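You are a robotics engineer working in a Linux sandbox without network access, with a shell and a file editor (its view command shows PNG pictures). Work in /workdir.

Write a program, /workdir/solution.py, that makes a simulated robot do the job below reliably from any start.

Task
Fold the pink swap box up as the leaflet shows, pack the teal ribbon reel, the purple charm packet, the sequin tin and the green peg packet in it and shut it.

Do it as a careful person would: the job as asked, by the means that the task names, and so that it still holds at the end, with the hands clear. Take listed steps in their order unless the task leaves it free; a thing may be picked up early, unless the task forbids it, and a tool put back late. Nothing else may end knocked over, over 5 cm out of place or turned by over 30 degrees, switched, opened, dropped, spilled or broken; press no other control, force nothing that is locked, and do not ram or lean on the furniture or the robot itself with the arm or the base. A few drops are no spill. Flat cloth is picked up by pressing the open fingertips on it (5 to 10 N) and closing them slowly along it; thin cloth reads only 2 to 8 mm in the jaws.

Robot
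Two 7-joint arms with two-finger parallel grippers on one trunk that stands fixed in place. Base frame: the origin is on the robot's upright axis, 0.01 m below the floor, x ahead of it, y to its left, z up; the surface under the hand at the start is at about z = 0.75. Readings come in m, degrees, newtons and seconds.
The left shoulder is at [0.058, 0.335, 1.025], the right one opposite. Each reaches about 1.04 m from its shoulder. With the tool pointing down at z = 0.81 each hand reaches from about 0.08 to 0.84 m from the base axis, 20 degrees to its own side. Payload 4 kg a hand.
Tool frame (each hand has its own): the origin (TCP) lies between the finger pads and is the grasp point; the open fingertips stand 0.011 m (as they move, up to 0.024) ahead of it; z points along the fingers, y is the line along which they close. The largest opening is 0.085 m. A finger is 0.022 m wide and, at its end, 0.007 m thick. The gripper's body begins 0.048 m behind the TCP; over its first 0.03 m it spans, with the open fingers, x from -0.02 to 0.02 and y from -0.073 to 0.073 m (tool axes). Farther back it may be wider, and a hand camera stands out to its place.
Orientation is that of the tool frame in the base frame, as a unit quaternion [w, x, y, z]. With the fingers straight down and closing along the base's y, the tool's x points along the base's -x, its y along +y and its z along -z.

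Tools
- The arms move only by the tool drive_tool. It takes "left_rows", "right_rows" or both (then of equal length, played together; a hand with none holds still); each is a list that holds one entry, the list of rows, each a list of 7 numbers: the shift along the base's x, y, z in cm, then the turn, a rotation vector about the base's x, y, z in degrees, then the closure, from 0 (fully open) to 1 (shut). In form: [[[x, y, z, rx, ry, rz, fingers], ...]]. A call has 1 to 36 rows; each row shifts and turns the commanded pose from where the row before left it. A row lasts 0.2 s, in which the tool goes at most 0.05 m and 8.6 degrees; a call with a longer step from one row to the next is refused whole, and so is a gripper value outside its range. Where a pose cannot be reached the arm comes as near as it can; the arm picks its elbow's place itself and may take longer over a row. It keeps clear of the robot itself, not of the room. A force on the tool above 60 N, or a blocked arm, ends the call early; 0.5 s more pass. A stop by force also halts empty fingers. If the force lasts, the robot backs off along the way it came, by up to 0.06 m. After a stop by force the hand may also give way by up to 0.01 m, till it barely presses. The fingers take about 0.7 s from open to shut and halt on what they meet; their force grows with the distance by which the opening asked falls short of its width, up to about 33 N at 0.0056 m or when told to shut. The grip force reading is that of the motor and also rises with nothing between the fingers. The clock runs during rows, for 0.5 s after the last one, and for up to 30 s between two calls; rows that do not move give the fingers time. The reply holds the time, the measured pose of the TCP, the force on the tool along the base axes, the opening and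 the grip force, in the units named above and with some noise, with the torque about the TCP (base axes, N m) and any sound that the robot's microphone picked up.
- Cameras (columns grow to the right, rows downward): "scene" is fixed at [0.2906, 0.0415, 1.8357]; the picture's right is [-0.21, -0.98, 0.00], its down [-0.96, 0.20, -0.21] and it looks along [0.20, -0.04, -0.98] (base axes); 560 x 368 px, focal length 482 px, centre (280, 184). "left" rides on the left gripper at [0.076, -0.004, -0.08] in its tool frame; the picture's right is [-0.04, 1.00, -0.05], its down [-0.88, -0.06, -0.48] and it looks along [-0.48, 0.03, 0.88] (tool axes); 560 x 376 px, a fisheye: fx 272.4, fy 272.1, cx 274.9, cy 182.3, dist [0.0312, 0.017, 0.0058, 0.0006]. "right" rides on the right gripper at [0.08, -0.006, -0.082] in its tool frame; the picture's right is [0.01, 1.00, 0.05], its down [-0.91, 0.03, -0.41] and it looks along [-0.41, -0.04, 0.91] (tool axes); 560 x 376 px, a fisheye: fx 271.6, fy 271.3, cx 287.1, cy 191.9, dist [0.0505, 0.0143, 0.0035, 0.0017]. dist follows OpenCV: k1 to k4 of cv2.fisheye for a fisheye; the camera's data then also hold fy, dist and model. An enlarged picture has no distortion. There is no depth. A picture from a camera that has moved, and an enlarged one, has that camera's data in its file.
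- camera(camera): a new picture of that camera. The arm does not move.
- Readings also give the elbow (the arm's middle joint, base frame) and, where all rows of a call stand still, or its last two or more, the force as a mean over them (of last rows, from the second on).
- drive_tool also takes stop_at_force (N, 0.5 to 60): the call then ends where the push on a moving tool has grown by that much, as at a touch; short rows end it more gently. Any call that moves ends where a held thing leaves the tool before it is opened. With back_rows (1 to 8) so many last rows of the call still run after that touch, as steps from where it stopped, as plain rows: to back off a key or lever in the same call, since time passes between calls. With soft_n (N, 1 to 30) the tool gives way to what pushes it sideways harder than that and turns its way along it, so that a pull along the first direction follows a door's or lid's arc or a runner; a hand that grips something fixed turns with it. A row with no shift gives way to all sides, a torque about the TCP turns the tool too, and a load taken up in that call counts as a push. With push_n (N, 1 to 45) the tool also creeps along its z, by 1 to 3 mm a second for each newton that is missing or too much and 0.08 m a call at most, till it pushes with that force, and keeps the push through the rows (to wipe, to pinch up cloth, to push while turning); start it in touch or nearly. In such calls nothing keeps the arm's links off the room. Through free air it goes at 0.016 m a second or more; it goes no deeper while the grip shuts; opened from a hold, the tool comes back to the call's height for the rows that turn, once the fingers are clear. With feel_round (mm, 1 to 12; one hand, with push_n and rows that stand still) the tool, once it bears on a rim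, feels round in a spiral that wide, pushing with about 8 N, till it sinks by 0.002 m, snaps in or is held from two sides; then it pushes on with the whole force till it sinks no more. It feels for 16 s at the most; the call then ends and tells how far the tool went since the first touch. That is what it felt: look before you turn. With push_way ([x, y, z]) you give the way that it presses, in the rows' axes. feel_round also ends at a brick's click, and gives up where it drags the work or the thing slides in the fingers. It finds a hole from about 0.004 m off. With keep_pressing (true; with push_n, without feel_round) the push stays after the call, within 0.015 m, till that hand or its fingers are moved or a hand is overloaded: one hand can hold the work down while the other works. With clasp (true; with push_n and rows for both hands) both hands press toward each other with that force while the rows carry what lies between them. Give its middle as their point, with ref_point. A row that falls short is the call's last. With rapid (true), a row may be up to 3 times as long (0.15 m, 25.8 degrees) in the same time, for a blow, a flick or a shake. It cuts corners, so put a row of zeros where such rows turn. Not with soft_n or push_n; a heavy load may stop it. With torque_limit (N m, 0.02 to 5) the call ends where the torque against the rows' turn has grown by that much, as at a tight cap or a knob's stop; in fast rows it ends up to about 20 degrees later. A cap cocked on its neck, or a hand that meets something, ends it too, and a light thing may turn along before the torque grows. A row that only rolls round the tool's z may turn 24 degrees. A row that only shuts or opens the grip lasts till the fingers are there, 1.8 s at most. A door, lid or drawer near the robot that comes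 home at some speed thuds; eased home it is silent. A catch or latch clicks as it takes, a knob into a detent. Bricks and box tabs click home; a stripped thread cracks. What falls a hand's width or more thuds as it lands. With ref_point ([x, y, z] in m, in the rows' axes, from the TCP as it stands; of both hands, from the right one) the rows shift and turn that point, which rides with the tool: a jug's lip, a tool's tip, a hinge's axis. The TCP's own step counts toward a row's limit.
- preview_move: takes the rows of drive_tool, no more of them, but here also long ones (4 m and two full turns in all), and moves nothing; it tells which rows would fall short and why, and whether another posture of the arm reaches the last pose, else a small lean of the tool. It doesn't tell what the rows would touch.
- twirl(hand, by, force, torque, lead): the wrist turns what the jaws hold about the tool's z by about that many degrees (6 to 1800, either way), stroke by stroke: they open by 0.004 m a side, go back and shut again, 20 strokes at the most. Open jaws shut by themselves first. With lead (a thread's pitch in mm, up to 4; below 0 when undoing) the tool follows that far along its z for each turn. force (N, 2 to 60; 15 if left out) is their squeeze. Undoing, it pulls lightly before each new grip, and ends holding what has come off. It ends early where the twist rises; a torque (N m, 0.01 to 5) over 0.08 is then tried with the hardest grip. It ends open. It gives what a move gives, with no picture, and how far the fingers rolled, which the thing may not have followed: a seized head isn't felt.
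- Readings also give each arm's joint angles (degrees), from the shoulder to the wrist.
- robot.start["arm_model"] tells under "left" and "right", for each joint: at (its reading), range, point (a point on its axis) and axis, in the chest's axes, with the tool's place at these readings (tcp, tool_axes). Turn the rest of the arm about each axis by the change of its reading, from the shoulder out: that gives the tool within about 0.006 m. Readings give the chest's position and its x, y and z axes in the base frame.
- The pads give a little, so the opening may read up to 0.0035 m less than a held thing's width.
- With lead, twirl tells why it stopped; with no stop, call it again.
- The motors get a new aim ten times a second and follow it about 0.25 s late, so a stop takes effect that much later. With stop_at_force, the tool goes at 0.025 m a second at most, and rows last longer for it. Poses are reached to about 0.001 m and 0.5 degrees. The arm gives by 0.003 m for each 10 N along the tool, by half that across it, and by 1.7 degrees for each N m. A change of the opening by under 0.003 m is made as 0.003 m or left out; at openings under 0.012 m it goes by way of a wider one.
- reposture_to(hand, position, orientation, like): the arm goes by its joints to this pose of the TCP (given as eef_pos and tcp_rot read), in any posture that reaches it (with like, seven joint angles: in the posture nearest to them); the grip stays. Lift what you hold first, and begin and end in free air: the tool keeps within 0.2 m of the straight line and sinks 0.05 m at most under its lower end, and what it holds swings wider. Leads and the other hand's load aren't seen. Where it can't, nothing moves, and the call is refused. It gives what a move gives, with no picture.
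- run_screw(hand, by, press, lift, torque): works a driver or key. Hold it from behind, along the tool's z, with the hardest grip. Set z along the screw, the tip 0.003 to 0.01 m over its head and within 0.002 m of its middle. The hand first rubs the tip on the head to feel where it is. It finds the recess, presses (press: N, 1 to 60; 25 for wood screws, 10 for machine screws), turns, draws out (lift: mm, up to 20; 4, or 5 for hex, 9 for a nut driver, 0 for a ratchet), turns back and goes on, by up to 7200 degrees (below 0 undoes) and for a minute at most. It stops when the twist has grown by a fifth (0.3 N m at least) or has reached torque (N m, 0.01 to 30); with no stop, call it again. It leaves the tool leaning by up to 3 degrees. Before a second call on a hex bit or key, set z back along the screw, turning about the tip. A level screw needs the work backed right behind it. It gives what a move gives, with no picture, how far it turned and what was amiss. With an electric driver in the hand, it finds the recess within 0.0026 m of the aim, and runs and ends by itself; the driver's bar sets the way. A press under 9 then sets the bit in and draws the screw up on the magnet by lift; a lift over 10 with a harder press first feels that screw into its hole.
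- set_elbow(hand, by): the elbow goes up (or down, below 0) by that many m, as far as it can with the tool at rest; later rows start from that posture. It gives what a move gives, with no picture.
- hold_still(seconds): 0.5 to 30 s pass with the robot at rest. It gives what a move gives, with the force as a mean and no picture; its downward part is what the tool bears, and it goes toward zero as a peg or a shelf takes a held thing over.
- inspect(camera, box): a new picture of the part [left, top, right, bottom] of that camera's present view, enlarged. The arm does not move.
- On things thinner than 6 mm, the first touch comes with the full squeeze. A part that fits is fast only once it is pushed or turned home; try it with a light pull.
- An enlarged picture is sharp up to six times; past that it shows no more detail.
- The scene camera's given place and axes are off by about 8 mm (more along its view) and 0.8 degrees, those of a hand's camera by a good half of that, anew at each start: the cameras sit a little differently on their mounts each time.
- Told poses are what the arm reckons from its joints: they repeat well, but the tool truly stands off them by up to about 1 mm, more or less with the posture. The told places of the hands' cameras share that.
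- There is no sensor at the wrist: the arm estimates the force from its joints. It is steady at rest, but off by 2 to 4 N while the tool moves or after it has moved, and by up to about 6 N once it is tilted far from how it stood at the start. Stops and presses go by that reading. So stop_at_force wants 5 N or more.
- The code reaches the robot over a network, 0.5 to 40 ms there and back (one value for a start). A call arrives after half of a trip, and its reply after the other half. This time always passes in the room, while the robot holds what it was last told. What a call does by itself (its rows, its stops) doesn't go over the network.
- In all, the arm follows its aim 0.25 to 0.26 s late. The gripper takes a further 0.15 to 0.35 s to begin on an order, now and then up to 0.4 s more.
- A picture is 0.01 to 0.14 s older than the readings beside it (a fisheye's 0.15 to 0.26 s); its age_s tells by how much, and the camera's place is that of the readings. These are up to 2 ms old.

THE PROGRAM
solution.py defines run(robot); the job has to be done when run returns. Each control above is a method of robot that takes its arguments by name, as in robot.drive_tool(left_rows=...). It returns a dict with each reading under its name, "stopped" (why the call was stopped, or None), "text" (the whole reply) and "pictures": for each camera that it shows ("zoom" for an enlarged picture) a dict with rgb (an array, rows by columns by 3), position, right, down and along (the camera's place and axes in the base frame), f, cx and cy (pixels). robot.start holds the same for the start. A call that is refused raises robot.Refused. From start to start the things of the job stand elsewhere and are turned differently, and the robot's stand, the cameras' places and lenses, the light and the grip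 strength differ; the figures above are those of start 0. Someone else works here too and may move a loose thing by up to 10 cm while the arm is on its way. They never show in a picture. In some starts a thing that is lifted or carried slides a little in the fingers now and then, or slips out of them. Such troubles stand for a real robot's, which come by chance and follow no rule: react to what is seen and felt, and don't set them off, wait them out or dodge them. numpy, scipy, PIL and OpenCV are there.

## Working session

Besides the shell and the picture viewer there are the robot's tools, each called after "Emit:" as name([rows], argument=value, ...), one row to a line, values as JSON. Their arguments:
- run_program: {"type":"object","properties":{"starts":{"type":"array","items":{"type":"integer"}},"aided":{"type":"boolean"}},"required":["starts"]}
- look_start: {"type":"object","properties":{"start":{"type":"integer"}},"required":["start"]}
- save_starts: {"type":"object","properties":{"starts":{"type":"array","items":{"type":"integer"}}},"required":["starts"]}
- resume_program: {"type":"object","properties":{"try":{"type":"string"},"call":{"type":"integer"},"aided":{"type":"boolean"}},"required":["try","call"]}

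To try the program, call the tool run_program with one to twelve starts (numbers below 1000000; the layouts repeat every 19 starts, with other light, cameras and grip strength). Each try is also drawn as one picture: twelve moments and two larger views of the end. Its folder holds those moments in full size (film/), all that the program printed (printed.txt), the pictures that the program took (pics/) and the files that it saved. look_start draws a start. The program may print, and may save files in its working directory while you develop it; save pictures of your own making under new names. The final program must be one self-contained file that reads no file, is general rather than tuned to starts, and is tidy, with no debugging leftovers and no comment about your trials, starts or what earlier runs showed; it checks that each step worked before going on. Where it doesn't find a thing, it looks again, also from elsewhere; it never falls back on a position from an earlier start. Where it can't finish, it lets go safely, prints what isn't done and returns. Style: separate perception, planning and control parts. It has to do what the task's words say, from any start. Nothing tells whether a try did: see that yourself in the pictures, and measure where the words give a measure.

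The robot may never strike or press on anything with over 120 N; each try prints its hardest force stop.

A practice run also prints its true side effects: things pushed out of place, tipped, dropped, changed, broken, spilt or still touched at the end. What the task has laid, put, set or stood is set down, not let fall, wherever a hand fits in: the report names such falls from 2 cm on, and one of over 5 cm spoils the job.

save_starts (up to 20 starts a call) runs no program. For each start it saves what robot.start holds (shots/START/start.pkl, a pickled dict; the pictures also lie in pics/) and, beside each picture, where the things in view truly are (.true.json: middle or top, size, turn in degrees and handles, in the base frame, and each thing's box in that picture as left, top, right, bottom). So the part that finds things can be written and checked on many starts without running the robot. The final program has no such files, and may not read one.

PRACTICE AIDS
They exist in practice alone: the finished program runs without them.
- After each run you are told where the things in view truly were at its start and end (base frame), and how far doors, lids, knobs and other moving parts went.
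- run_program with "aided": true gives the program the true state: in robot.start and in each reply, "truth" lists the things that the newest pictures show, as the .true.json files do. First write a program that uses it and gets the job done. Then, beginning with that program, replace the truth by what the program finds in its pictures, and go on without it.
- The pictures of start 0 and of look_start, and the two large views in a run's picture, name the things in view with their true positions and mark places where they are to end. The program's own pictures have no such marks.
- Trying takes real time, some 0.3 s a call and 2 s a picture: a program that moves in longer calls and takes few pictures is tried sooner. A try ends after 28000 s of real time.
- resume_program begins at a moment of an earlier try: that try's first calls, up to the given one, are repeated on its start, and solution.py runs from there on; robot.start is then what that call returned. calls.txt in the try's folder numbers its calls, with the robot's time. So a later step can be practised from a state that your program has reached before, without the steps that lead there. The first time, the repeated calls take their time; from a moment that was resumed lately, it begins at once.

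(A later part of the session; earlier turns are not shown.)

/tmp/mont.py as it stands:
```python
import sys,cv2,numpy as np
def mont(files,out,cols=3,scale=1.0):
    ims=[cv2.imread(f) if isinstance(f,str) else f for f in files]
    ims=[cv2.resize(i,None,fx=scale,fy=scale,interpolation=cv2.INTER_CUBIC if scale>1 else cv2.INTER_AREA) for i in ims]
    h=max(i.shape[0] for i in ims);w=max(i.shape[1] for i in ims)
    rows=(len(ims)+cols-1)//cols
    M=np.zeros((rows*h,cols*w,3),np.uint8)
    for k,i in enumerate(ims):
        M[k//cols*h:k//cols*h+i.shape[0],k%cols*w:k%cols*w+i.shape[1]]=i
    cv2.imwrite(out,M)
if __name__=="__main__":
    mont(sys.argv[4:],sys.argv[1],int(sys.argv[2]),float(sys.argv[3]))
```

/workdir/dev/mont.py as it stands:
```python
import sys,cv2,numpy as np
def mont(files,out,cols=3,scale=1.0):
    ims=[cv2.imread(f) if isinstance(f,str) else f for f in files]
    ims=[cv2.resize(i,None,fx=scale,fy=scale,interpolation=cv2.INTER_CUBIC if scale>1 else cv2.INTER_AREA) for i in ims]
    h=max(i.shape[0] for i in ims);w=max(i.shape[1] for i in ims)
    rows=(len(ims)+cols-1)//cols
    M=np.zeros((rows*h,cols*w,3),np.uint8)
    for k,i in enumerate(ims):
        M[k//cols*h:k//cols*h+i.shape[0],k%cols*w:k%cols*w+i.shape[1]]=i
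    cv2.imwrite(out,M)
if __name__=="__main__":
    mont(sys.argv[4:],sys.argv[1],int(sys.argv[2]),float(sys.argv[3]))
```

View /workdir/v/a.png

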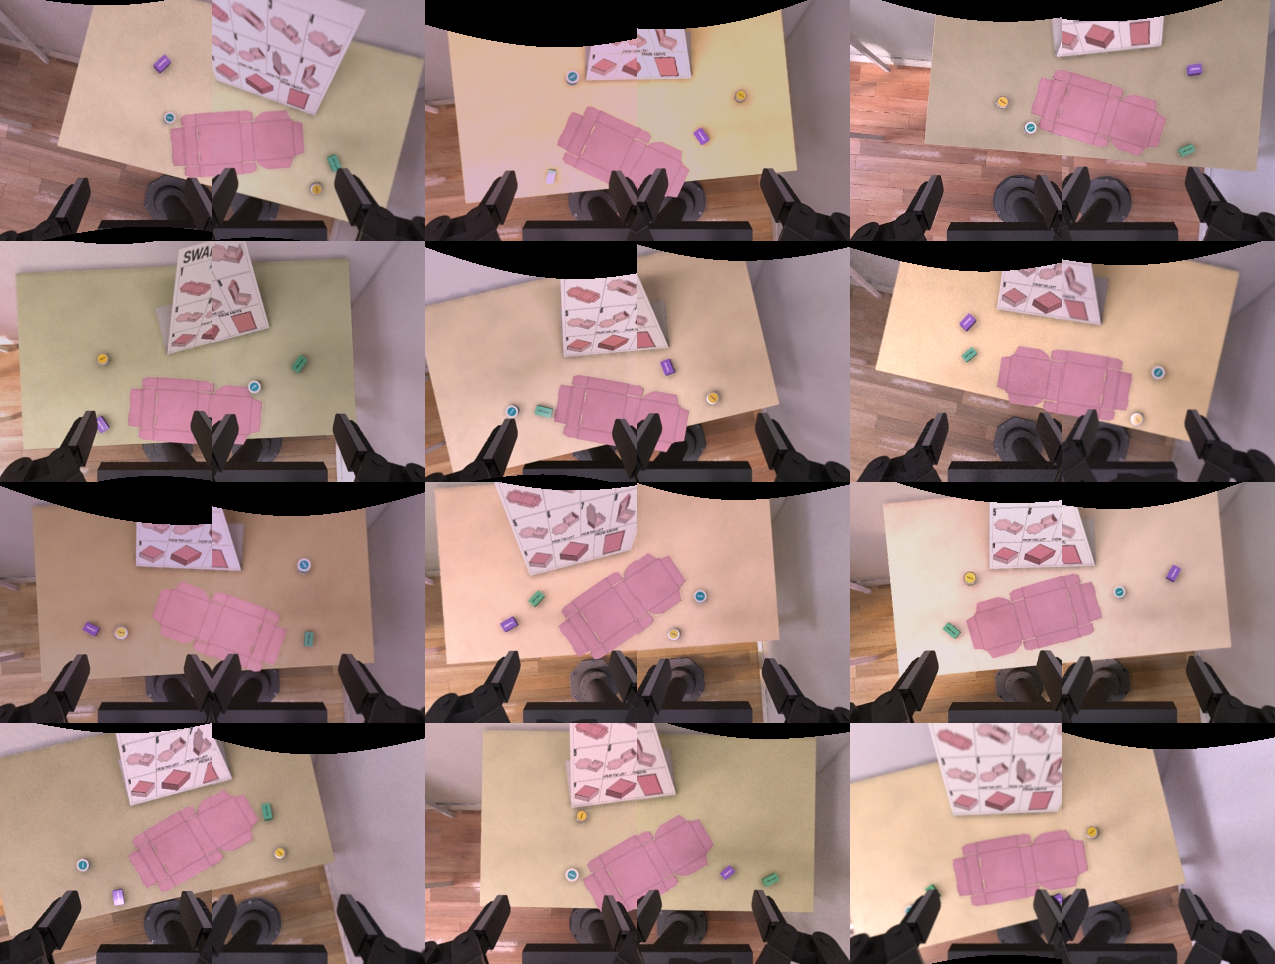

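```bash
cd /workdir && ls && ls src dev && cat src/10_model.py
```

```text
dev
pics
runs
shots
solution.py
src
start0
v
dev:
b.py
cal46.pkl
cam.py
e1.py
e10.py
e11.py
e12.py
e13.py
e14.py
e15.py
e16.py
e17.py
e18.py
e19.py
e2.py
e20.py
e21.py
e22.py
e23.py
e24.py
e25.py
e26.py
e27.py
e3.py
e4.py
e5.py
e6.py
e7.py
e8.py
e9.py
e9_front_ok.py
geo.py
last.sh
lib0.py
lib1.py
lib2.py
mont.py
off.py
t1.py
t2.py
t3.py

src:
10_model.py
20_box_vision.py
"""Fold a flat mailer box, pack four small things in it and shut it.

Lengths are in mm and angles in degrees.  The box's frame has its origin under the middle of
the floor, u towards the front wall, v towards the robot and z up.  A hand's position is that
of its shut fingertips.
"""
from collections import namedtuple

import cv2
import numpy as np
from scipy import ndimage
from scipy.spatial.transform import Rotation

# ======================================================================================
# Geometry and the model of the box
# ======================================================================================

HANDS = ('left', 'right')
UP = np.array([0.0, 0.0, 1.0])
NEAR, FAR = 1, -1                    # sign of v
EDGE_NAME = {NEAR: 'near', FAR: 'far'}

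CARD, MID = 3.1, 1.6                 # heights of the flat card's upper face and of its creases
HALF_LENGTH, HALF_WIDTH = 86.7, 81.5  # of the floor, between its creases
WALL, LID, FLAP, WING = 48.0, 163.0, 39.5, 39.5
EAR_U, WING_V = 83.2, 76.9           # creases of the ears and of the wings
INNER_END = 187.0                    # the flat blank's end on the side of the front wall
FLAP_U = -297.5                      # the flap's crease on the flat blank


def cos_sin(angle):
    return np.cos(np.radians(angle)), np.sin(np.radians(angle))


def turn(vector):
    """The matrix of a rotation vector."""
    return cv2.Rodrigues(np.radians(np.asarray(vector, float)))[0]


def wrap(angle):
    return (angle + 180.0) % 360.0 - 180.0


class Frame:
    """The box's frame.  It is mirrored where the lid lies to the robot's left."""

    def __init__(self, origin, yaw):
        self.origin, self.yaw = np.array(origin, float), wrap(yaw)
        c, s = cos_sin(yaw)
        self.side = 1 if s >= 0 else -1
        self.axes = np.array([[c, s, 0], [-s * self.side, c * self.side, 0], [0, 0, 1]]).T

    def point(self, local):
        return self.origin + np.asarray(local, float) @ self.axes.T

    def local(self, point):
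        return (np.asarray(point, float) - self.origin) @ self.axes

    def moved(self, dx=0.0, dy=0.0, dyaw=0.0, dz=0.0):
        return Frame(self.origin + [dx, dy, dz], self.yaw + dyaw)

    def attitude(self, lean=0.0, towards=0.0, camera=270.0):
        """A hand that points down with its camera at one bearing, then leans to another.

        Bearings are counted from u to v.
        """
        c, s = cos_sin(towards)
        tilt = self.axes @ turn(lean * np.array([-s, c, 0]))
        x, z = tilt @ [*cos_sin(camera), 0], -tilt @ UP
        return np.column_stack([x, np.cross(z, x), z])


Panel = namedtuple('Panel', 'parent crease outward outline')


def make_panels():
    """The flat blank: each panel's parent, a point of its crease, its direction and outline."""
    def both_halves(*half):
        return [*half, *[(u, -v) for u, v in half[::-1]]]

    def strip(parent, u0, u1, v0, v1):
        return parent, (u0, 0), (np.sign(u1 - u0), 0), both_halves((u0, v0), (u1, v1))

    panels = {
        'floor': strip(None, -HALF_LENGTH, HALF_LENGTH, HALF_WIDTH, HALF_WIDTH),
        'front': strip('floor', HALF_LENGTH, 134.6, HALF_WIDTH, HALF_WIDTH),
        'top': strip('front', 134.6, 141.3, 78.5, 78.5),
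        'inner': ('top', (141.3, 0), (1, 0), both_halves(
            (141.3, 78.5), (INNER_END, 75.5), (INNER_END, 63), (190.2, 58), (190.2, 30),
            (INNER_END, 25))),
        'back': strip('floor', -HALF_LENGTH, -134.5, HALF_WIDTH, HALF_WIDTH),
        'lid': strip('back', -134.5, FLAP_U, WING_V, WING_V),
        'flap': strip('lid', FLAP_U, FLAP_U - FLAP, 71, 60),
    }
    for sign, edge in EDGE_NAME.items():
        side = edge + ' side'
        for name, (parent, crease, outward, outline) in {
            side: ('floor', (0, HALF_WIDTH), (0, 1), [
                (-EAR_U, HALF_WIDTH), (EAR_U, HALF_WIDTH), (EAR_U, 130), (-EAR_U, 130)]),
            edge + ' front ear': (side, (EAR_U, 0), (1, 0), [
                (EAR_U, 84), (142.6, 84), (142.6, 118), (124, 128), (EAR_U, 128)]),
            edge + ' back ear': (side, (-EAR_U, 0), (-1, 0), [
                (-EAR_U, 84), (-138.4, 84), (-138.4, 118), (-119, 128), (-EAR_U, 128)]),
            edge + ' wing': ('lid', (0, WING_V), (0, 1), [
                (-141, WING_V), (-144, 88), (-154, 99), (-169, 109), (-184, 116.4), (-275, 116.4),
                (-291.5, WING_V)]),
        }.items():
            panels[name] = (parent, *[np.multiply(x, (1, sign)) for x in (crease, outward, outline)])
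    return {name: Panel(parent, *[np.array(x, float) for x in rest])
            for name, (parent, *rest) in panels.items()}


PANELS = make_panels()
NAMES = list(PANELS)


def sample_borders(spacing=5.0):
    """Points on all panels' borders: panel, place, outward normal and the panel beyond, or -1."""
    outlines = [panel.outline.astype(np.float32) for panel in PANELS.values()]
    rows = []
    for index, outline in enumerate(outlines):
        winding = np.sign(cv2.contourArea(outline, oriented=True))
        for a, b in zip(outline, np.roll(outline, -1, 0)):
            length = np.linalg.norm(b - a)
            normal = winding * np.array([b[1] - a[1], a[0] - b[0]]) / length
            count = int(length / spacing)
            for k in range(count):
                place = a + (b - a) * (k + 0.5) / count
                probe = tuple(map(float, place + 0.5 * normal))
                beyond = [i for i, other in enumerate(outlines)
                          if cv2.pointPolygonTest(other, probe, False) > 0]
                rows.append((index, (*place, MID), (*normal, 0), beyond[0] if beyond else -1))
    return [np.array(column) for column in zip(*rows)]


BORDER_PANEL, BORDER_PLACE, BORDER_NORMAL, BORDER_BEYOND = sample_borders()
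HULLS = [cv2.convexHull(panel.outline.astype(np.float32))[:, 0] for panel in PANELS.values()]


class Box:
    """A state of the box: its frame and the angle by which each panel is folded."""

    def __init__(self, frame, angles=None):
        self.frame, self.angles = frame, {**dict.fromkeys(NAMES, 0.0), **(angles or {})}
        poses = {None: (frame.axes, frame.origin)}
        for name, panel in PANELS.items():
            axes, origin = poses[panel.parent]
            fold = turn(self.angles[name] * np.array([panel.outward[1], -panel.outward[0], 0]))
            pivot = np.array([*panel.crease, MID])
            poses[name] = axes @ fold, origin + axes @ (pivot - fold @ pivot)
        self.axes, self.origins = (np.array([poses[name][k] for name in NAMES]) for k in (0, 1))

    def folded(self, angles):
        return Box(self.frame, {**self.angles, **angles})

    def point(self, name, flat):
        """Where points of the flat blank that belong to that panel are now."""
        index, flat = NAMES.index(name), np.asarray(flat, float)
        return self.origins[index] + flat @ self.axes[index, :, :2].T + MID * self.axes[index, :, 2]

    def outlines(self):
        return [self.point(name, panel.outline) for name, panel in PANELS.items()]

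    def hides(self, points, eye, owners):
        """Which points are hidden from the eye by a panel other than their own."""
        hidden = np.zeros(len(points), bool)
        for index, hull in enumerate(HULLS):
            start = (points - self.origins[index]) @ self.axes[index] - MID * UP
            end = (eye - self.origins[index]) @ self.axes[index] - MID * UP
            crossing = (start[:, 2] * np.sign(end[2]) < -0.5) & (owners != index)
            start = start[crossing]
            hit = (start + (end - start) * (start[:, 2:] / (start[:, 2:] - end[2])))[:, None, :2]
            sides, offsets = np.roll(hull, -1, 0) - hull, hit - hull
            hidden[crossing] |= np.all(
                sides[:, 0] * offsets[..., 1] > sides[:, 1] * offsets[..., 0], axis=1)
        return hidden
```

```bash
cd /workdir && cat src/20_box_vision.py && cat dev/off.py
```

```text
# ======================================================================================
# Perception
# ======================================================================================

class View:
    """A picture with its camera.  `mount` corrects the camera's turn and place, in its axes."""

    def __init__(self, camera, picture, mount=None):
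        self.camera, self.rgb = camera, np.asarray(picture['rgb'], np.float32)
        self.told_place = 1000.0 * np.array(picture['position'])
        self.told_axes = np.array([picture[k] for k in ('right', 'down', 'along')], float).T
        self.focal = np.array([picture['f'], picture.get('fy', picture['f'])])
        self.centre = np.array([picture['cx'], picture['cy']]) - 0.5
        self.fisheye = picture['dist'] if picture.get('model') == 'fisheye' else None
        self.remount(np.zeros(6) if mount is None else mount)
        self.pinkness = np.log(cv2.GaussianBlur(self.rgb, (0, 0), 0.7) + 12) @ np.float32([1, -2, 1])

    def remount(self, mount):
        self.axes = self.told_axes @ turn(mount[:3])
        self.place = self.told_place + self.told_axes @ mount[3:]

    def project(self, points):
        seen = (points - self.place) @ self.axes
        if self.fisheye is None:
            return self.centre + self.focal * seen[..., :2] / np.maximum(seen[..., 2:], 1.0)
        radius = np.hypot(seen[..., :1], seen[..., 1:2]) + 1e-9
        angle = np.arctan2(radius, seen[..., 2:])
        angle = angle * np.polyval([*self.fisheye[::-1], 1.0], angle ** 2)
        return self.centre + self.focal * seen[..., :2] * angle / radius

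    def covers(self, pixels, margin=2):
        size = np.array(self.rgb.shape[1::-1])
        return np.all((pixels >= margin) & (pixels <= size - 1 - margin), axis=-1)


def sample(image, pixels):
    """The image at a two-dimensional array of pixel positions."""
    return cv2.remap(image, pixels.astype(np.float32), None, cv2.INTER_LINEAR,
                     borderMode=cv2.BORDER_REPLICATE)


class Grid:
    """A level grid of points: rows run along the base's x and columns along its y."""

    def __init__(self, middle, half_x, half_y, step):
        self.step = step
        x, y = (step * np.arange(-(half // step), half // step + 1) for half in (half_x, half_y))
        self.points = np.stack(np.meshgrid(x, y, [0.0], indexing='ij'), -1)[:, :, 0] + middle
        self.shape = self.points.shape[:2]

    def cells(self, points):
        """(column, row) of each point."""
        return ((np.asarray(points)[..., :2] - self.points[0, 0, :2]) / self.step)[..., ::-1]

    def point(self, cell):
        return self.points[0, 0] + self.step * np.array([cell[1], cell[0], 0])

    def fill(self, polygons):
        mask = np.zeros(self.shape, np.uint8)
        for polygon in polygons:
            cv2.fillPoly(mask, [np.round(16 * self.cells(polygon)).astype(np.int32)], 1, shift=4)
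        return mask


def match_silhouette(views, box, reach, turns):
    """The box shifted and turned to where its silhouette is pinkest against its surroundings."""
    middle = box.frame.point((0, 0, CARD))
    patch, area = Grid(middle, 380, 380, 5), Grid(middle, 380 + reach, 380 + reach, 5)
    maps = []
    for view in views:
        pixels = view.project(area.points)
        pink, covered = np.clip(sample(view.pinkness, pixels), -0.6, 0.8), view.covers(pixels)
        maps.append(np.float32((pink - np.median(pink[covered]) - 0.15) * covered))
    best_score, best = -np.inf, box
    for angle in turns:
        outlines, score = Box(box.frame.moved(dyaw=angle), box.angles).outlines(), 0.0
        for view, pink in zip(views, maps):
            eye = view.place
            inside = patch.fill([eye + (p - eye) * (eye[2] - middle[2])
                                 / np.maximum(eye[2] - p[:, 2:], 20) for p in outlines])
            ring = cv2.dilate(inside, np.ones((9, 9), np.uint8)) - inside
            band = inside - 0.75 * cv2.erode(inside, np.ones((9, 9), np.uint8))
            weights = np.float32(band / band.sum() - ring / ring.sum())
            score = score + cv2.matchTemplate(pink, weights, cv2.TM_CCORR)
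        if score.max() > best_score:
            shift = np.array(np.unravel_index(score.argmax(), score.shape)) - len(score) // 2
            best_score = score.max()
            best = Box(box.frame.moved(*(area.step * shift), angle), box.angles)
    return best


class Edges:
    """Compares states of the box with one view: pink has to end where a visible face ends."""

    def __init__(self, view, box):
        self.view = view
        chosen = self.visible(box)
        pixels, normals = self.trace(box, chosen)
        self.pink = np.zeros_like(view.pinkness)
        if len(chosen) >= 20:
            profiles = self.profiles(view.pinkness, pixels, normals, np.array([-7, 7]))
            high, low = np.percentile(profiles[:, 0], 60), np.percentile(profiles[:, 1], 25)
            span = max(high - low, 0.2)
            self.pink = np.float32(np.clip(1 + (view.pinkness - high) / span, 0, 1))

    def facing(self, box):
        """Per panel: 1 if the camera sees its inner face, -1 if its outer one."""
        return np.sign(np.einsum('ij,ij->i', self.view.place - box.origins, box.axes[:, :, 2]) - MID)

    def places(self, box, chosen):
        panel = BORDER_PANEL[chosen]
        lift = (CARD - MID) * self.facing(box)[panel] * (BORDER_BEYOND[chosen] < 0)
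        flat = BORDER_PLACE[chosen] + lift[:, None] * UP
        return box.origins[panel] + np.einsum('nij,nj->ni', box.axes[panel], flat)

    def visible(self, box, panels=None):
        """The border points in sight that lie on a cut edge or on the ridge of a fold."""
        facing = self.facing(box)
        wanted = (BORDER_BEYOND < 0) | (facing[BORDER_PANEL] < facing[BORDER_BEYOND])
        if panels is not None:
            wanted &= np.isin(BORDER_PANEL, [NAMES.index(name) for name in panels])
        chosen = np.flatnonzero(wanted)
        places = self.places(box, chosen)
        return chosen[self.view.covers(self.view.project(places), 4)
                      & ~box.hides(places, self.view.place, BORDER_PANEL[chosen])]

    def trace(self, box, chosen):
        """Pixels of border points and the directions in the picture that lead off their faces."""
        view, panel, places = self.view, BORDER_PANEL[chosen], self.places(box, chosen)
        faces = box.axes[panel, :, 2] * self.facing(box)[panel, None]
        along = np.cross(faces, np.einsum('nij,nj->ni', box.axes[panel], BORDER_NORMAL[chosen]))
        pixels = view.project(places)
        normals = (view.project(places + along) - pixels)[:, ::-1] * [-1, 1]
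        normals /= np.linalg.norm(normals, axis=1, keepdims=True) + 1e-9
        ridge = (CARD - MID) * view.focal[0] / np.linalg.norm(places - view.place, axis=1)
        return pixels + normals * (ridge * (BORDER_BEYOND[chosen] >= 0))[:, None], normals

    @staticmethod
    def profiles(image, pixels, normals, offsets):
        if not len(pixels):
            return np.zeros((0, len(offsets)))
        return sample(image, pixels[:, None] + normals[:, None] * offsets[None, :, None])

    def support(self, box, panels=None):
        """Per visible border point, how sharply the pink ends there (up to 1)."""
        profiles = self.profiles(self.pink, *self.trace(box, self.visible(box, panels)),
                                 np.array([-1.5, 1.5]))
        return profiles[:, 0] - profiles[:, 1]

    def find(self, box, reach):
        """Border points near which the pink ends, the pixels where it does, and their normals."""
        chosen = self.visible(box)
        pixels, normals = self.trace(box, chosen)
        offsets = np.arange(-reach - 1.5, reach + 1.6, 0.5)
        profiles = self.profiles(self.pink, pixels, normals, offsets)
        drops, offsets = profiles[:, :-4] - profiles[:, 4:], offsets[2:-2]
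        peaks = 1 + np.argmax((drops * (1 - 0.4 * (offsets / reach) ** 2))[:, 1:-1], axis=1)
        before, top, after = (drops[np.arange(len(peaks)), peaks + k] for k in (-1, 0, 1))
        shifts = offsets[peaks] + np.clip(
            0.25 * (after - before) / np.maximum(2 * top - before - after, 1e-3), -0.5, 0.5)
        found = top > 0.25
        return chosen[found], (pixels + normals * shifts[:, None])[found], normals[found]

    def misses(self, box, found):
        chosen, targets, normals = found
        return np.einsum('ij,ij->i', self.trace(box, chosen)[0] - targets, normals)


def fit_edges(edges, build, spreads, reaches):
    """Robust Gauss-Newton fit.  `build` makes a Box of the unknowns, whose priors are `spreads`."""
    spreads = np.array(spreads, float)
    unknowns = np.zeros(len(spreads))
    for reach in reaches:
        box = build(unknowns)
        found = [e.find(box, reach) for e in edges]

        def misses(values):
            state = build(values)
            return np.concatenate([e.misses(state, f) for e, f in zip(edges, found)])

        miss = misses(unknowns)
        slopes = np.column_stack([(misses(unknowns + 0.01 * unit) - miss) / 0.01
                                  for unit in np.eye(len(spreads))])
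        slopes[np.abs(slopes) > 20] = 0          # a panel seen edge-on has changed its face
        step = np.zeros(len(spreads))
        for scale in (1.0, 0.5, 0.25, 0.25):
            weights = 1 / (1 + ((miss + slopes @ step) / (scale * reach + 0.3)) ** 2) ** 2
            step = -np.linalg.solve((slopes.T * weights) @ slopes + np.diag(spreads ** -2),
                                    slopes.T @ (weights * miss) + unknowns / spreads ** 2)
        unknowns = unknowns + step
    return build(unknowns), unknowns


def agreement(edges, box, panels=None):
    """The share of the visible border that the pictures bear out."""
    support = np.concatenate([e.support(box, panels) for e in edges])
    return np.sum(support > 0.3) / max(len(support), 8)


def find_blank(views, table_z):
    """The flat blank, anywhere on the table."""
    box = match_silhouette(views, Box(Frame((520, 0, table_z), 0)), 450, range(0, 360, 8))
    return match_silhouette(views, box, 30, range(-6, 7, 2))


def calibrate(views, box, height_spread):
    """Fits the flat blank and the cameras' mounts together: (box, mounts, agreement)."""
    cameras = sorted({view.camera for view in views})
    edges = [Edges(view, box) for view in views]

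    def mounts(values):
        return dict(zip(cameras, values[4:].reshape(-1, 6)))

    def build(values):
        for view in views:
            view.remount(mounts(values)[view.camera])
        return Box(box.frame.moved(*values[:4]))

    spreads = [30, 30, 10, height_spread] + [0.25, 0.25, 0.25, 2, 2, 5] * len(cameras)
    fitted, values = fit_edges(edges, build, spreads, (14, 10, 6, 4, 2, 2))
    return fitted, mounts(values), agreement(edges, fitted)


def track_box(views, box, ranges):
    """The box's present state and its agreement with the views.

    `ranges` holds the least and greatest angle of each panel to be measured, parents first.
    """
    def refine(edges, state, names, reaches):
        def build(values):
            changed = {name: state.angles[name] + v for name, v in zip(names, values[3:])}
            return Box(state.frame.moved(*values[:3]), {**state.angles, **changed})
        return fit_edges(edges, build, [3, 3, 1] + [3] * len(names), reaches)[0]

    rough = match_silhouette(views[:1], box, 130, range(-24, 25, 6))
    candidates = []
    for state, credit in ((box, 1.1), (rough, 1.0)):
        edges = [Edges(view, state) for view in views]
        for reaches in ((12, 6, 3), (3, 2)):
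            state = refine(edges, state, [], reaches)
            for name, (low, high) in ranges.items():
                trials = [state.folded({name: a}) for a in np.arange(low, high + 1, 2.0)]
                state = max(trials, key=lambda t: sum(e.support(t, [name]).sum() for e in edges))
        state = refine(edges, state, list(ranges), (3, 2))
        score = credit * sum(e.support(state).sum() for e in edges)
        candidates.append((score, state, edges))
    return max(candidates, key=lambda c: c[0])[1:]

# offline helpers: loads src parts 10..49 into this namespace
import glob,json,time,sys
for _f in sorted(glob.glob('/workdir/src/[1-4]*.py')): exec(compile(open(_f).read(),_f,'exec'))
def pic(f,mount=None):
    p=json.load(open(f[:-4]+'.json')); p['rgb']=cv2.imread(f)[...,::-1]; return View(f[:-4].split('_')[-1],p,mount)
def draw(view,box,k=2):
    im=cv2.resize(view.rgb.astype(np.uint8)[...,::-1],None,fx=k,fy=k); e=Edges(view,box); c=e.visible(box); p,n=e.trace(box,c); s=e.support(box)
    for q,t in zip(p,s): cv2.circle(im,tuple(int(x) for x in np.round((q+.5)*k-.5)),1,(0,200,0) if t>.3 else (255,0,0),-1)
    return im
def survey(s):
    d=f'/workdir/runs/046_start{s}'; return [pic(f) for f in sorted(glob.glob(d+'/pics/*.png'))[3:]],json.load(open(d+'/truth.json'))
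S46=[20,21,22,23,25,27,29,30,32,34,35,37]
np.set_printoptions(precision=1,suppress=True,linewidth=200)
```

```bash
cd /workdir && cat dev/lib2.py && cat dev/b.py && cat dev/last.sh
```

```text
import numpy as np, json, time, pickle
from scipy.spatial.transform import Rotation as Rot
HANDS=('left','right'); UP=np.array([0,0,1.])
def rv(v): return Rot.from_rotvec(np.radians(v)).as_matrix()
def cs(a): return np.cos(np.radians(a)),np.sin(np.radians(a))
class Frame:
    def __init__(s,o,yaw):
        c,n=cs(yaw); s.o=np.array(o,float); s.side=np.sign(n); s.M=np.array([[c,n,0],[-n*s.side,c*s.side,0],[0,0,1]]).T
        s.A,s.B=HANDS if s.side>0 else HANDS[::-1]
    def pt(s,p): return s.o+s.M@np.array(p,float)
    def loc(s,p): return s.M.T@(p-s.o)
    def att(s,cam=90,lean=0,to=0):
        c,n=cs(to); Q=rv(lean*np.array([-n,c,0])); x=s.M@Q@[*cs(cam),0]; z=s.M@Q@-UP
        return np.c_[x,np.cross(z,x),z]
class Ctl:
    def __init__(s,robot):
        s.r=robot; s.n=N0; s.log=[]; s.T={}; s.take(robot.start)
        s.cmd={h:[s.pos(h),s.rot(h),s.last[h+'_finger_gap']*1000] for h in HANDS}; s.hist={}
        if RESUME: s.cmd={h:[np.array(v[0]),np.array(v[1]),v[2]] for h,v in RESUME.items()}
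    def pos(s,h): return np.array(s.last[h+'_eef_pos'])*1000+s.rot(h)[:,2]*24
    def rot(s,h): q=s.last[h+'_tcp_rot']; return Rot.from_quat([*q[1:],q[0]]).as_matrix()
    def force(s,h): return np.array(s.last.get(h+'_mean force',s.last[h+'_contact_force']))
    def take(s,r):
        if 'left_eef_pos' in r: s.last=r
        s.new={t['name'].replace('pink swap box ',''):t for t in r.get('truth') or []}
        for l in r['text'].split('\n'):
            if not l.startswith(('left_','right_','time_s','chest','left joints','right joints','stops so far')) and 'as was asked' not in l and 'cx and cy' not in l and l and l!='taken': print('   >',l[:150 if 'as was asked' not in l else 18])
        s.T.update(s.new); return r
    def call(s,name,**k):
        s.n+=1; s.hist[s.n]={h:[np.array(x).tolist() for x in v] for h,v in s.cmd.items()}; json.dump(s.hist,open('cmds.json','w')); return s.take(getattr(s.r,name)(**k))
    def sync(s,h): s.cmd[h][0]=s.pos(h)
    def move(s,way,step=40,turn=8,still=0,**opt):
        hs=[h for h in HANDS if any(h in w for w in way)]; rows={h:[] for h in hs}
        for w in way:
            tg={h:[(c if t is None else t) for c,t in zip(s.cmd[h],(list(w.get(h,[]))+[None]*3)[:3])] for h in hs}
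            d={h:(np.array(tg[h][0])-s.cmd[h][0],np.degrees(Rot.from_matrix(tg[h][1]@s.cmd[h][1].T).as_rotvec())) for h in hs}
            n=max(1,max(int(np.ceil(max(np.linalg.norm(a)/w.get('step',step),np.linalg.norm(b)/turn)-1e-6)) for a,b in d.values()))
            for h in hs:
                R=s.cmd[h][1]
                for i in range(n):
                    R2=rv(d[h][1]/n)@R; dp=d[h][0]/n-24*(R2-R)[:,2]; R=R2
                    rows[h].append([*map(float,dp/10),*map(float,d[h][1]/n),float(np.clip(1-tg[h][2]/85,0,1))])
                s.cmd[h]=[np.array(tg[h][0]),tg[h][1],tg[h][2]]
        for h in hs: rows[h]+=[[0.]*6+[rows[h][-1][6]]]*still
        for i in range(0,len(rows[hs[0]]),36):
            r=s.call('drive_tool',**{h+'_rows':[rows[h][i:i+36]] for h in hs},**opt)
            if r['stopped']:
                for h in HANDS: s.sync(h)
                break
            if i+36>=len(rows[hs[0]]):
                for h in HANDS: s.log.append((h,r[h+'_joint angles'],s.pos(h)-s.cmd[h][0],Rot.from_matrix(s.rot(h)@s.cmd[h][1].T).as_rotvec(),s.force(h),r[h+'_ft_torque']))
                pickle.dump(s.log,open('log.pkl','wb'))
        return r
    def go(s,h,p=None,R=None,g=None,**k): return s.move([{h:(p,R,g)}],**k)
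    def path(s,h,pts,R=None,g=None,**k): return s.move([{h:(s.F.pt(p),R,g)} for p in pts],**k)
    def hop(s,h,p,R,g=0,z=90):
        a=s.F.loc(s.cmd[h][0]); 
        return s.move([{h:(s.F.pt([*a[:2],max(z,a[2])]),)},{h:(s.F.pt([*p[:2],max(z,p[2])]),R,g)},{h:(s.F.pt(p),)}],step=30)
    def ang(s):
        a=s.ang0().split(); o=getattr(s,'oa',[]); s.oa=a; return ' '.join(x for x in a if x not in o)
    def ang0(s): return ' '.join(f"{''.join(w[0] for w in n.split()[:-1])+n.split()[-1]}={t['now']:.0f}" for n,t in sorted(s.new.items()) if 'now' in t and abs(t['now'])>0.9)
    def show(s,tag,h):
        b=s.T['pink swap box']; f=lambda v:','.join(f'{x:.1f}' for x in v)
        print(s.n,tag,h[0],f(s.F.loc(s.pos(h))),'e',f(s.F.M.T@(s.pos(h)-s.cmd[h][0])),'F',f(s.F.M.T@s.force(h)),'|',s.ang(),'|',np.round(s.F.loc(np.array(b['centre'])*1000)).astype(int),b['yaw'],b.get('tilt'))
def pin(C,h,p,R,z=90,over=18):
    C.hop(h,(*p,14),R,z=z)
    C.path(h,[(*p,6-over)],step=4,still=2)
    C.go(h,C.cmd[h][0]+C.force(h)*[.55,.55,0],still=2); C.show('pin',h)
def lift(C,h,hinge,to,width,R,half,z=90,top=48):
    hinge=np.array([*hinge,1.6]); out=np.array([*cs(to),0.])
    arc=lambda r,a,dz=0: hinge+(half+r*cs(a)[0])*out+(r*cs(a)[1]+dz)*UP
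    C.hop(h,arc(width+5,0,8),R,z=z)
    C.path(h,[arc(width+5,0,-3),arc(width,0,-3),arc(width-13,0,-5)],step=3,still=1); C.show('edge',h)
    C.path(h,[arc(width-13,a,-1) for a in range(0,top+1,4)],step=4); C.show('lifted',h)
    C.path(h,[arc(width+8,top-10),arc(width+12,top/2),arc(width+10,0,3)],step=8)
    return arc
def raise_panel(C,h,hinge,to,width,cam,final,hold,z=90,half=11):
  for k in range(3):
    arc=lift(C,h,hinge,to,width,C.F.att(cam,2,to),half,z); C.show('off',h)
    C.path(h,[arc(width+2,0),arc(width-8,0)]+[arc(width-11,a) for a in np.linspace(10,final,17)],step=7)
    if C.pos(h)[2]-C.cmd[h][0][2]>2.3: break
    C.show('missed',h)
  C.call('hold_still',seconds=hold); C.show('over',h)
  C.path(h,[arc(width-11,a) for a in np.linspace(final,60,7)],step=12); C.show('rest',h)
def ear(C,h,su,sv,R,final,z=90):
    def P(a,r=36,off=14.5): c,n=cs(a); return (su*(83.2+r*c+off*n),sv*(85-r*n+off*c),15)
    C.hop(h,P(-35,off=30),R,z=z)
    C.path(h,[P(a) for a in np.linspace(-35,final,19)],step=8,still=5); C.show('ear over',h)
    C.path(h,[P(a) for a in np.linspace(final,55,8)],step=12); C.show('ear rest',h)
def home(C):
    for h,s in zip(HANDS,(1,-1)):
        C.call('reposture_to',hand=h,position=[0.45,s*0.33,1.0],orientation=[0,1,0,0],like=[0,15,0,95,0,70,0])
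        C.cmd[h][:2]=C.pos(h),C.rot(h)
def snap(C):
    p=C.call('camera',camera='scene')['pictures']['scene'] if not hasattr(C,'sc') else C.sc; C.sc=p
    d=C.F.pt((-20,0,30))/1000-p['position']; c=np.array([d@p['right'],d@p['down']])/(d@p['along'])*p['f']+[p['cx'],p['cy']]
    C.call('inspect',camera='scene',box=[int(v) for v in (*(c-[105,70]),*(c+[105,70]))])
def front(C,h):
    F=C.F
    lift(C,h,(137,0),0,49.5,F.att(270,3,0),6.5,z=40,top=81); C.show('off',h)
    L=40; c,n=cs(L); R=F.att(270,L,0)
    off=np.array([6.5*c,0,-6.5*n])
    arc=lambda r,a,z=1.6: np.array((85+r*cs(a)[0],0,z+r*cs(a)[1]))+off
    C.path(h,[arc(112,0,14)],R=R)
    C.path(h,[arc(82,0,12)],step=6); C.show('under',h)
    for a0 in(10,30,70):
        C.path(h,[arc(np.interp(a,[5,30],[82,72]),a) for a in range(a0,min(a0*2+10,103),4)],step=8); C.show('up',h)
    return arc
def jaw(C,u,z,L,G):
    c,n=cs(L); b=np.interp(G,[0,25,51,70,85],[0,1,3.5,8,13])
    return C.F.pt((u+G/2*c-b*n,0,z-G/2*n-b*c)),C.F.att(270,L,0),G
def jawd(C,u,z,L,G,d):
    c,n=cs(L); b=np.interp(G,[0,25,51,70,85],[0,1,3.5,8,13])
    return C.F.pt((u+d*(-G/2*c-b*n),0,z+G/2*n-b*c)),C.F.att(270,L,90-90*d),G
def tf(C):
    b=C.T['pink swap box']; c=np.array(b['centre'])*1000; C.F=Frame([c[0],c[1],749.7],b['yaw']-90); return C.F
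import sys,json,glob
# b.py eN [run call]
R,N=None,0
if len(sys.argv)>2: N=int(sys.argv[3]); R=json.load(open(glob.glob(f'/workdir/runs/{sys.argv[2]}*/cmds.json')[0]))[str(N)]
open('/workdir/solution.py','w').write(f'RESUME={R}; N0={N}\n'+open('/workdir/dev/lib2.py').read()+open(f'/workdir/dev/{sys.argv[1]}.py').read())
#!/bin/bash
# last.sh N cols scale: montage of the last N pictures of the newest run
d=$(ls -d /workdir/runs/* | tail -1); python3 /workdir/dev/mont.py /workdir/v/a.png ${2:-2} ${3:-1} $(ls $d/pics/*.png | tail -$1)
```

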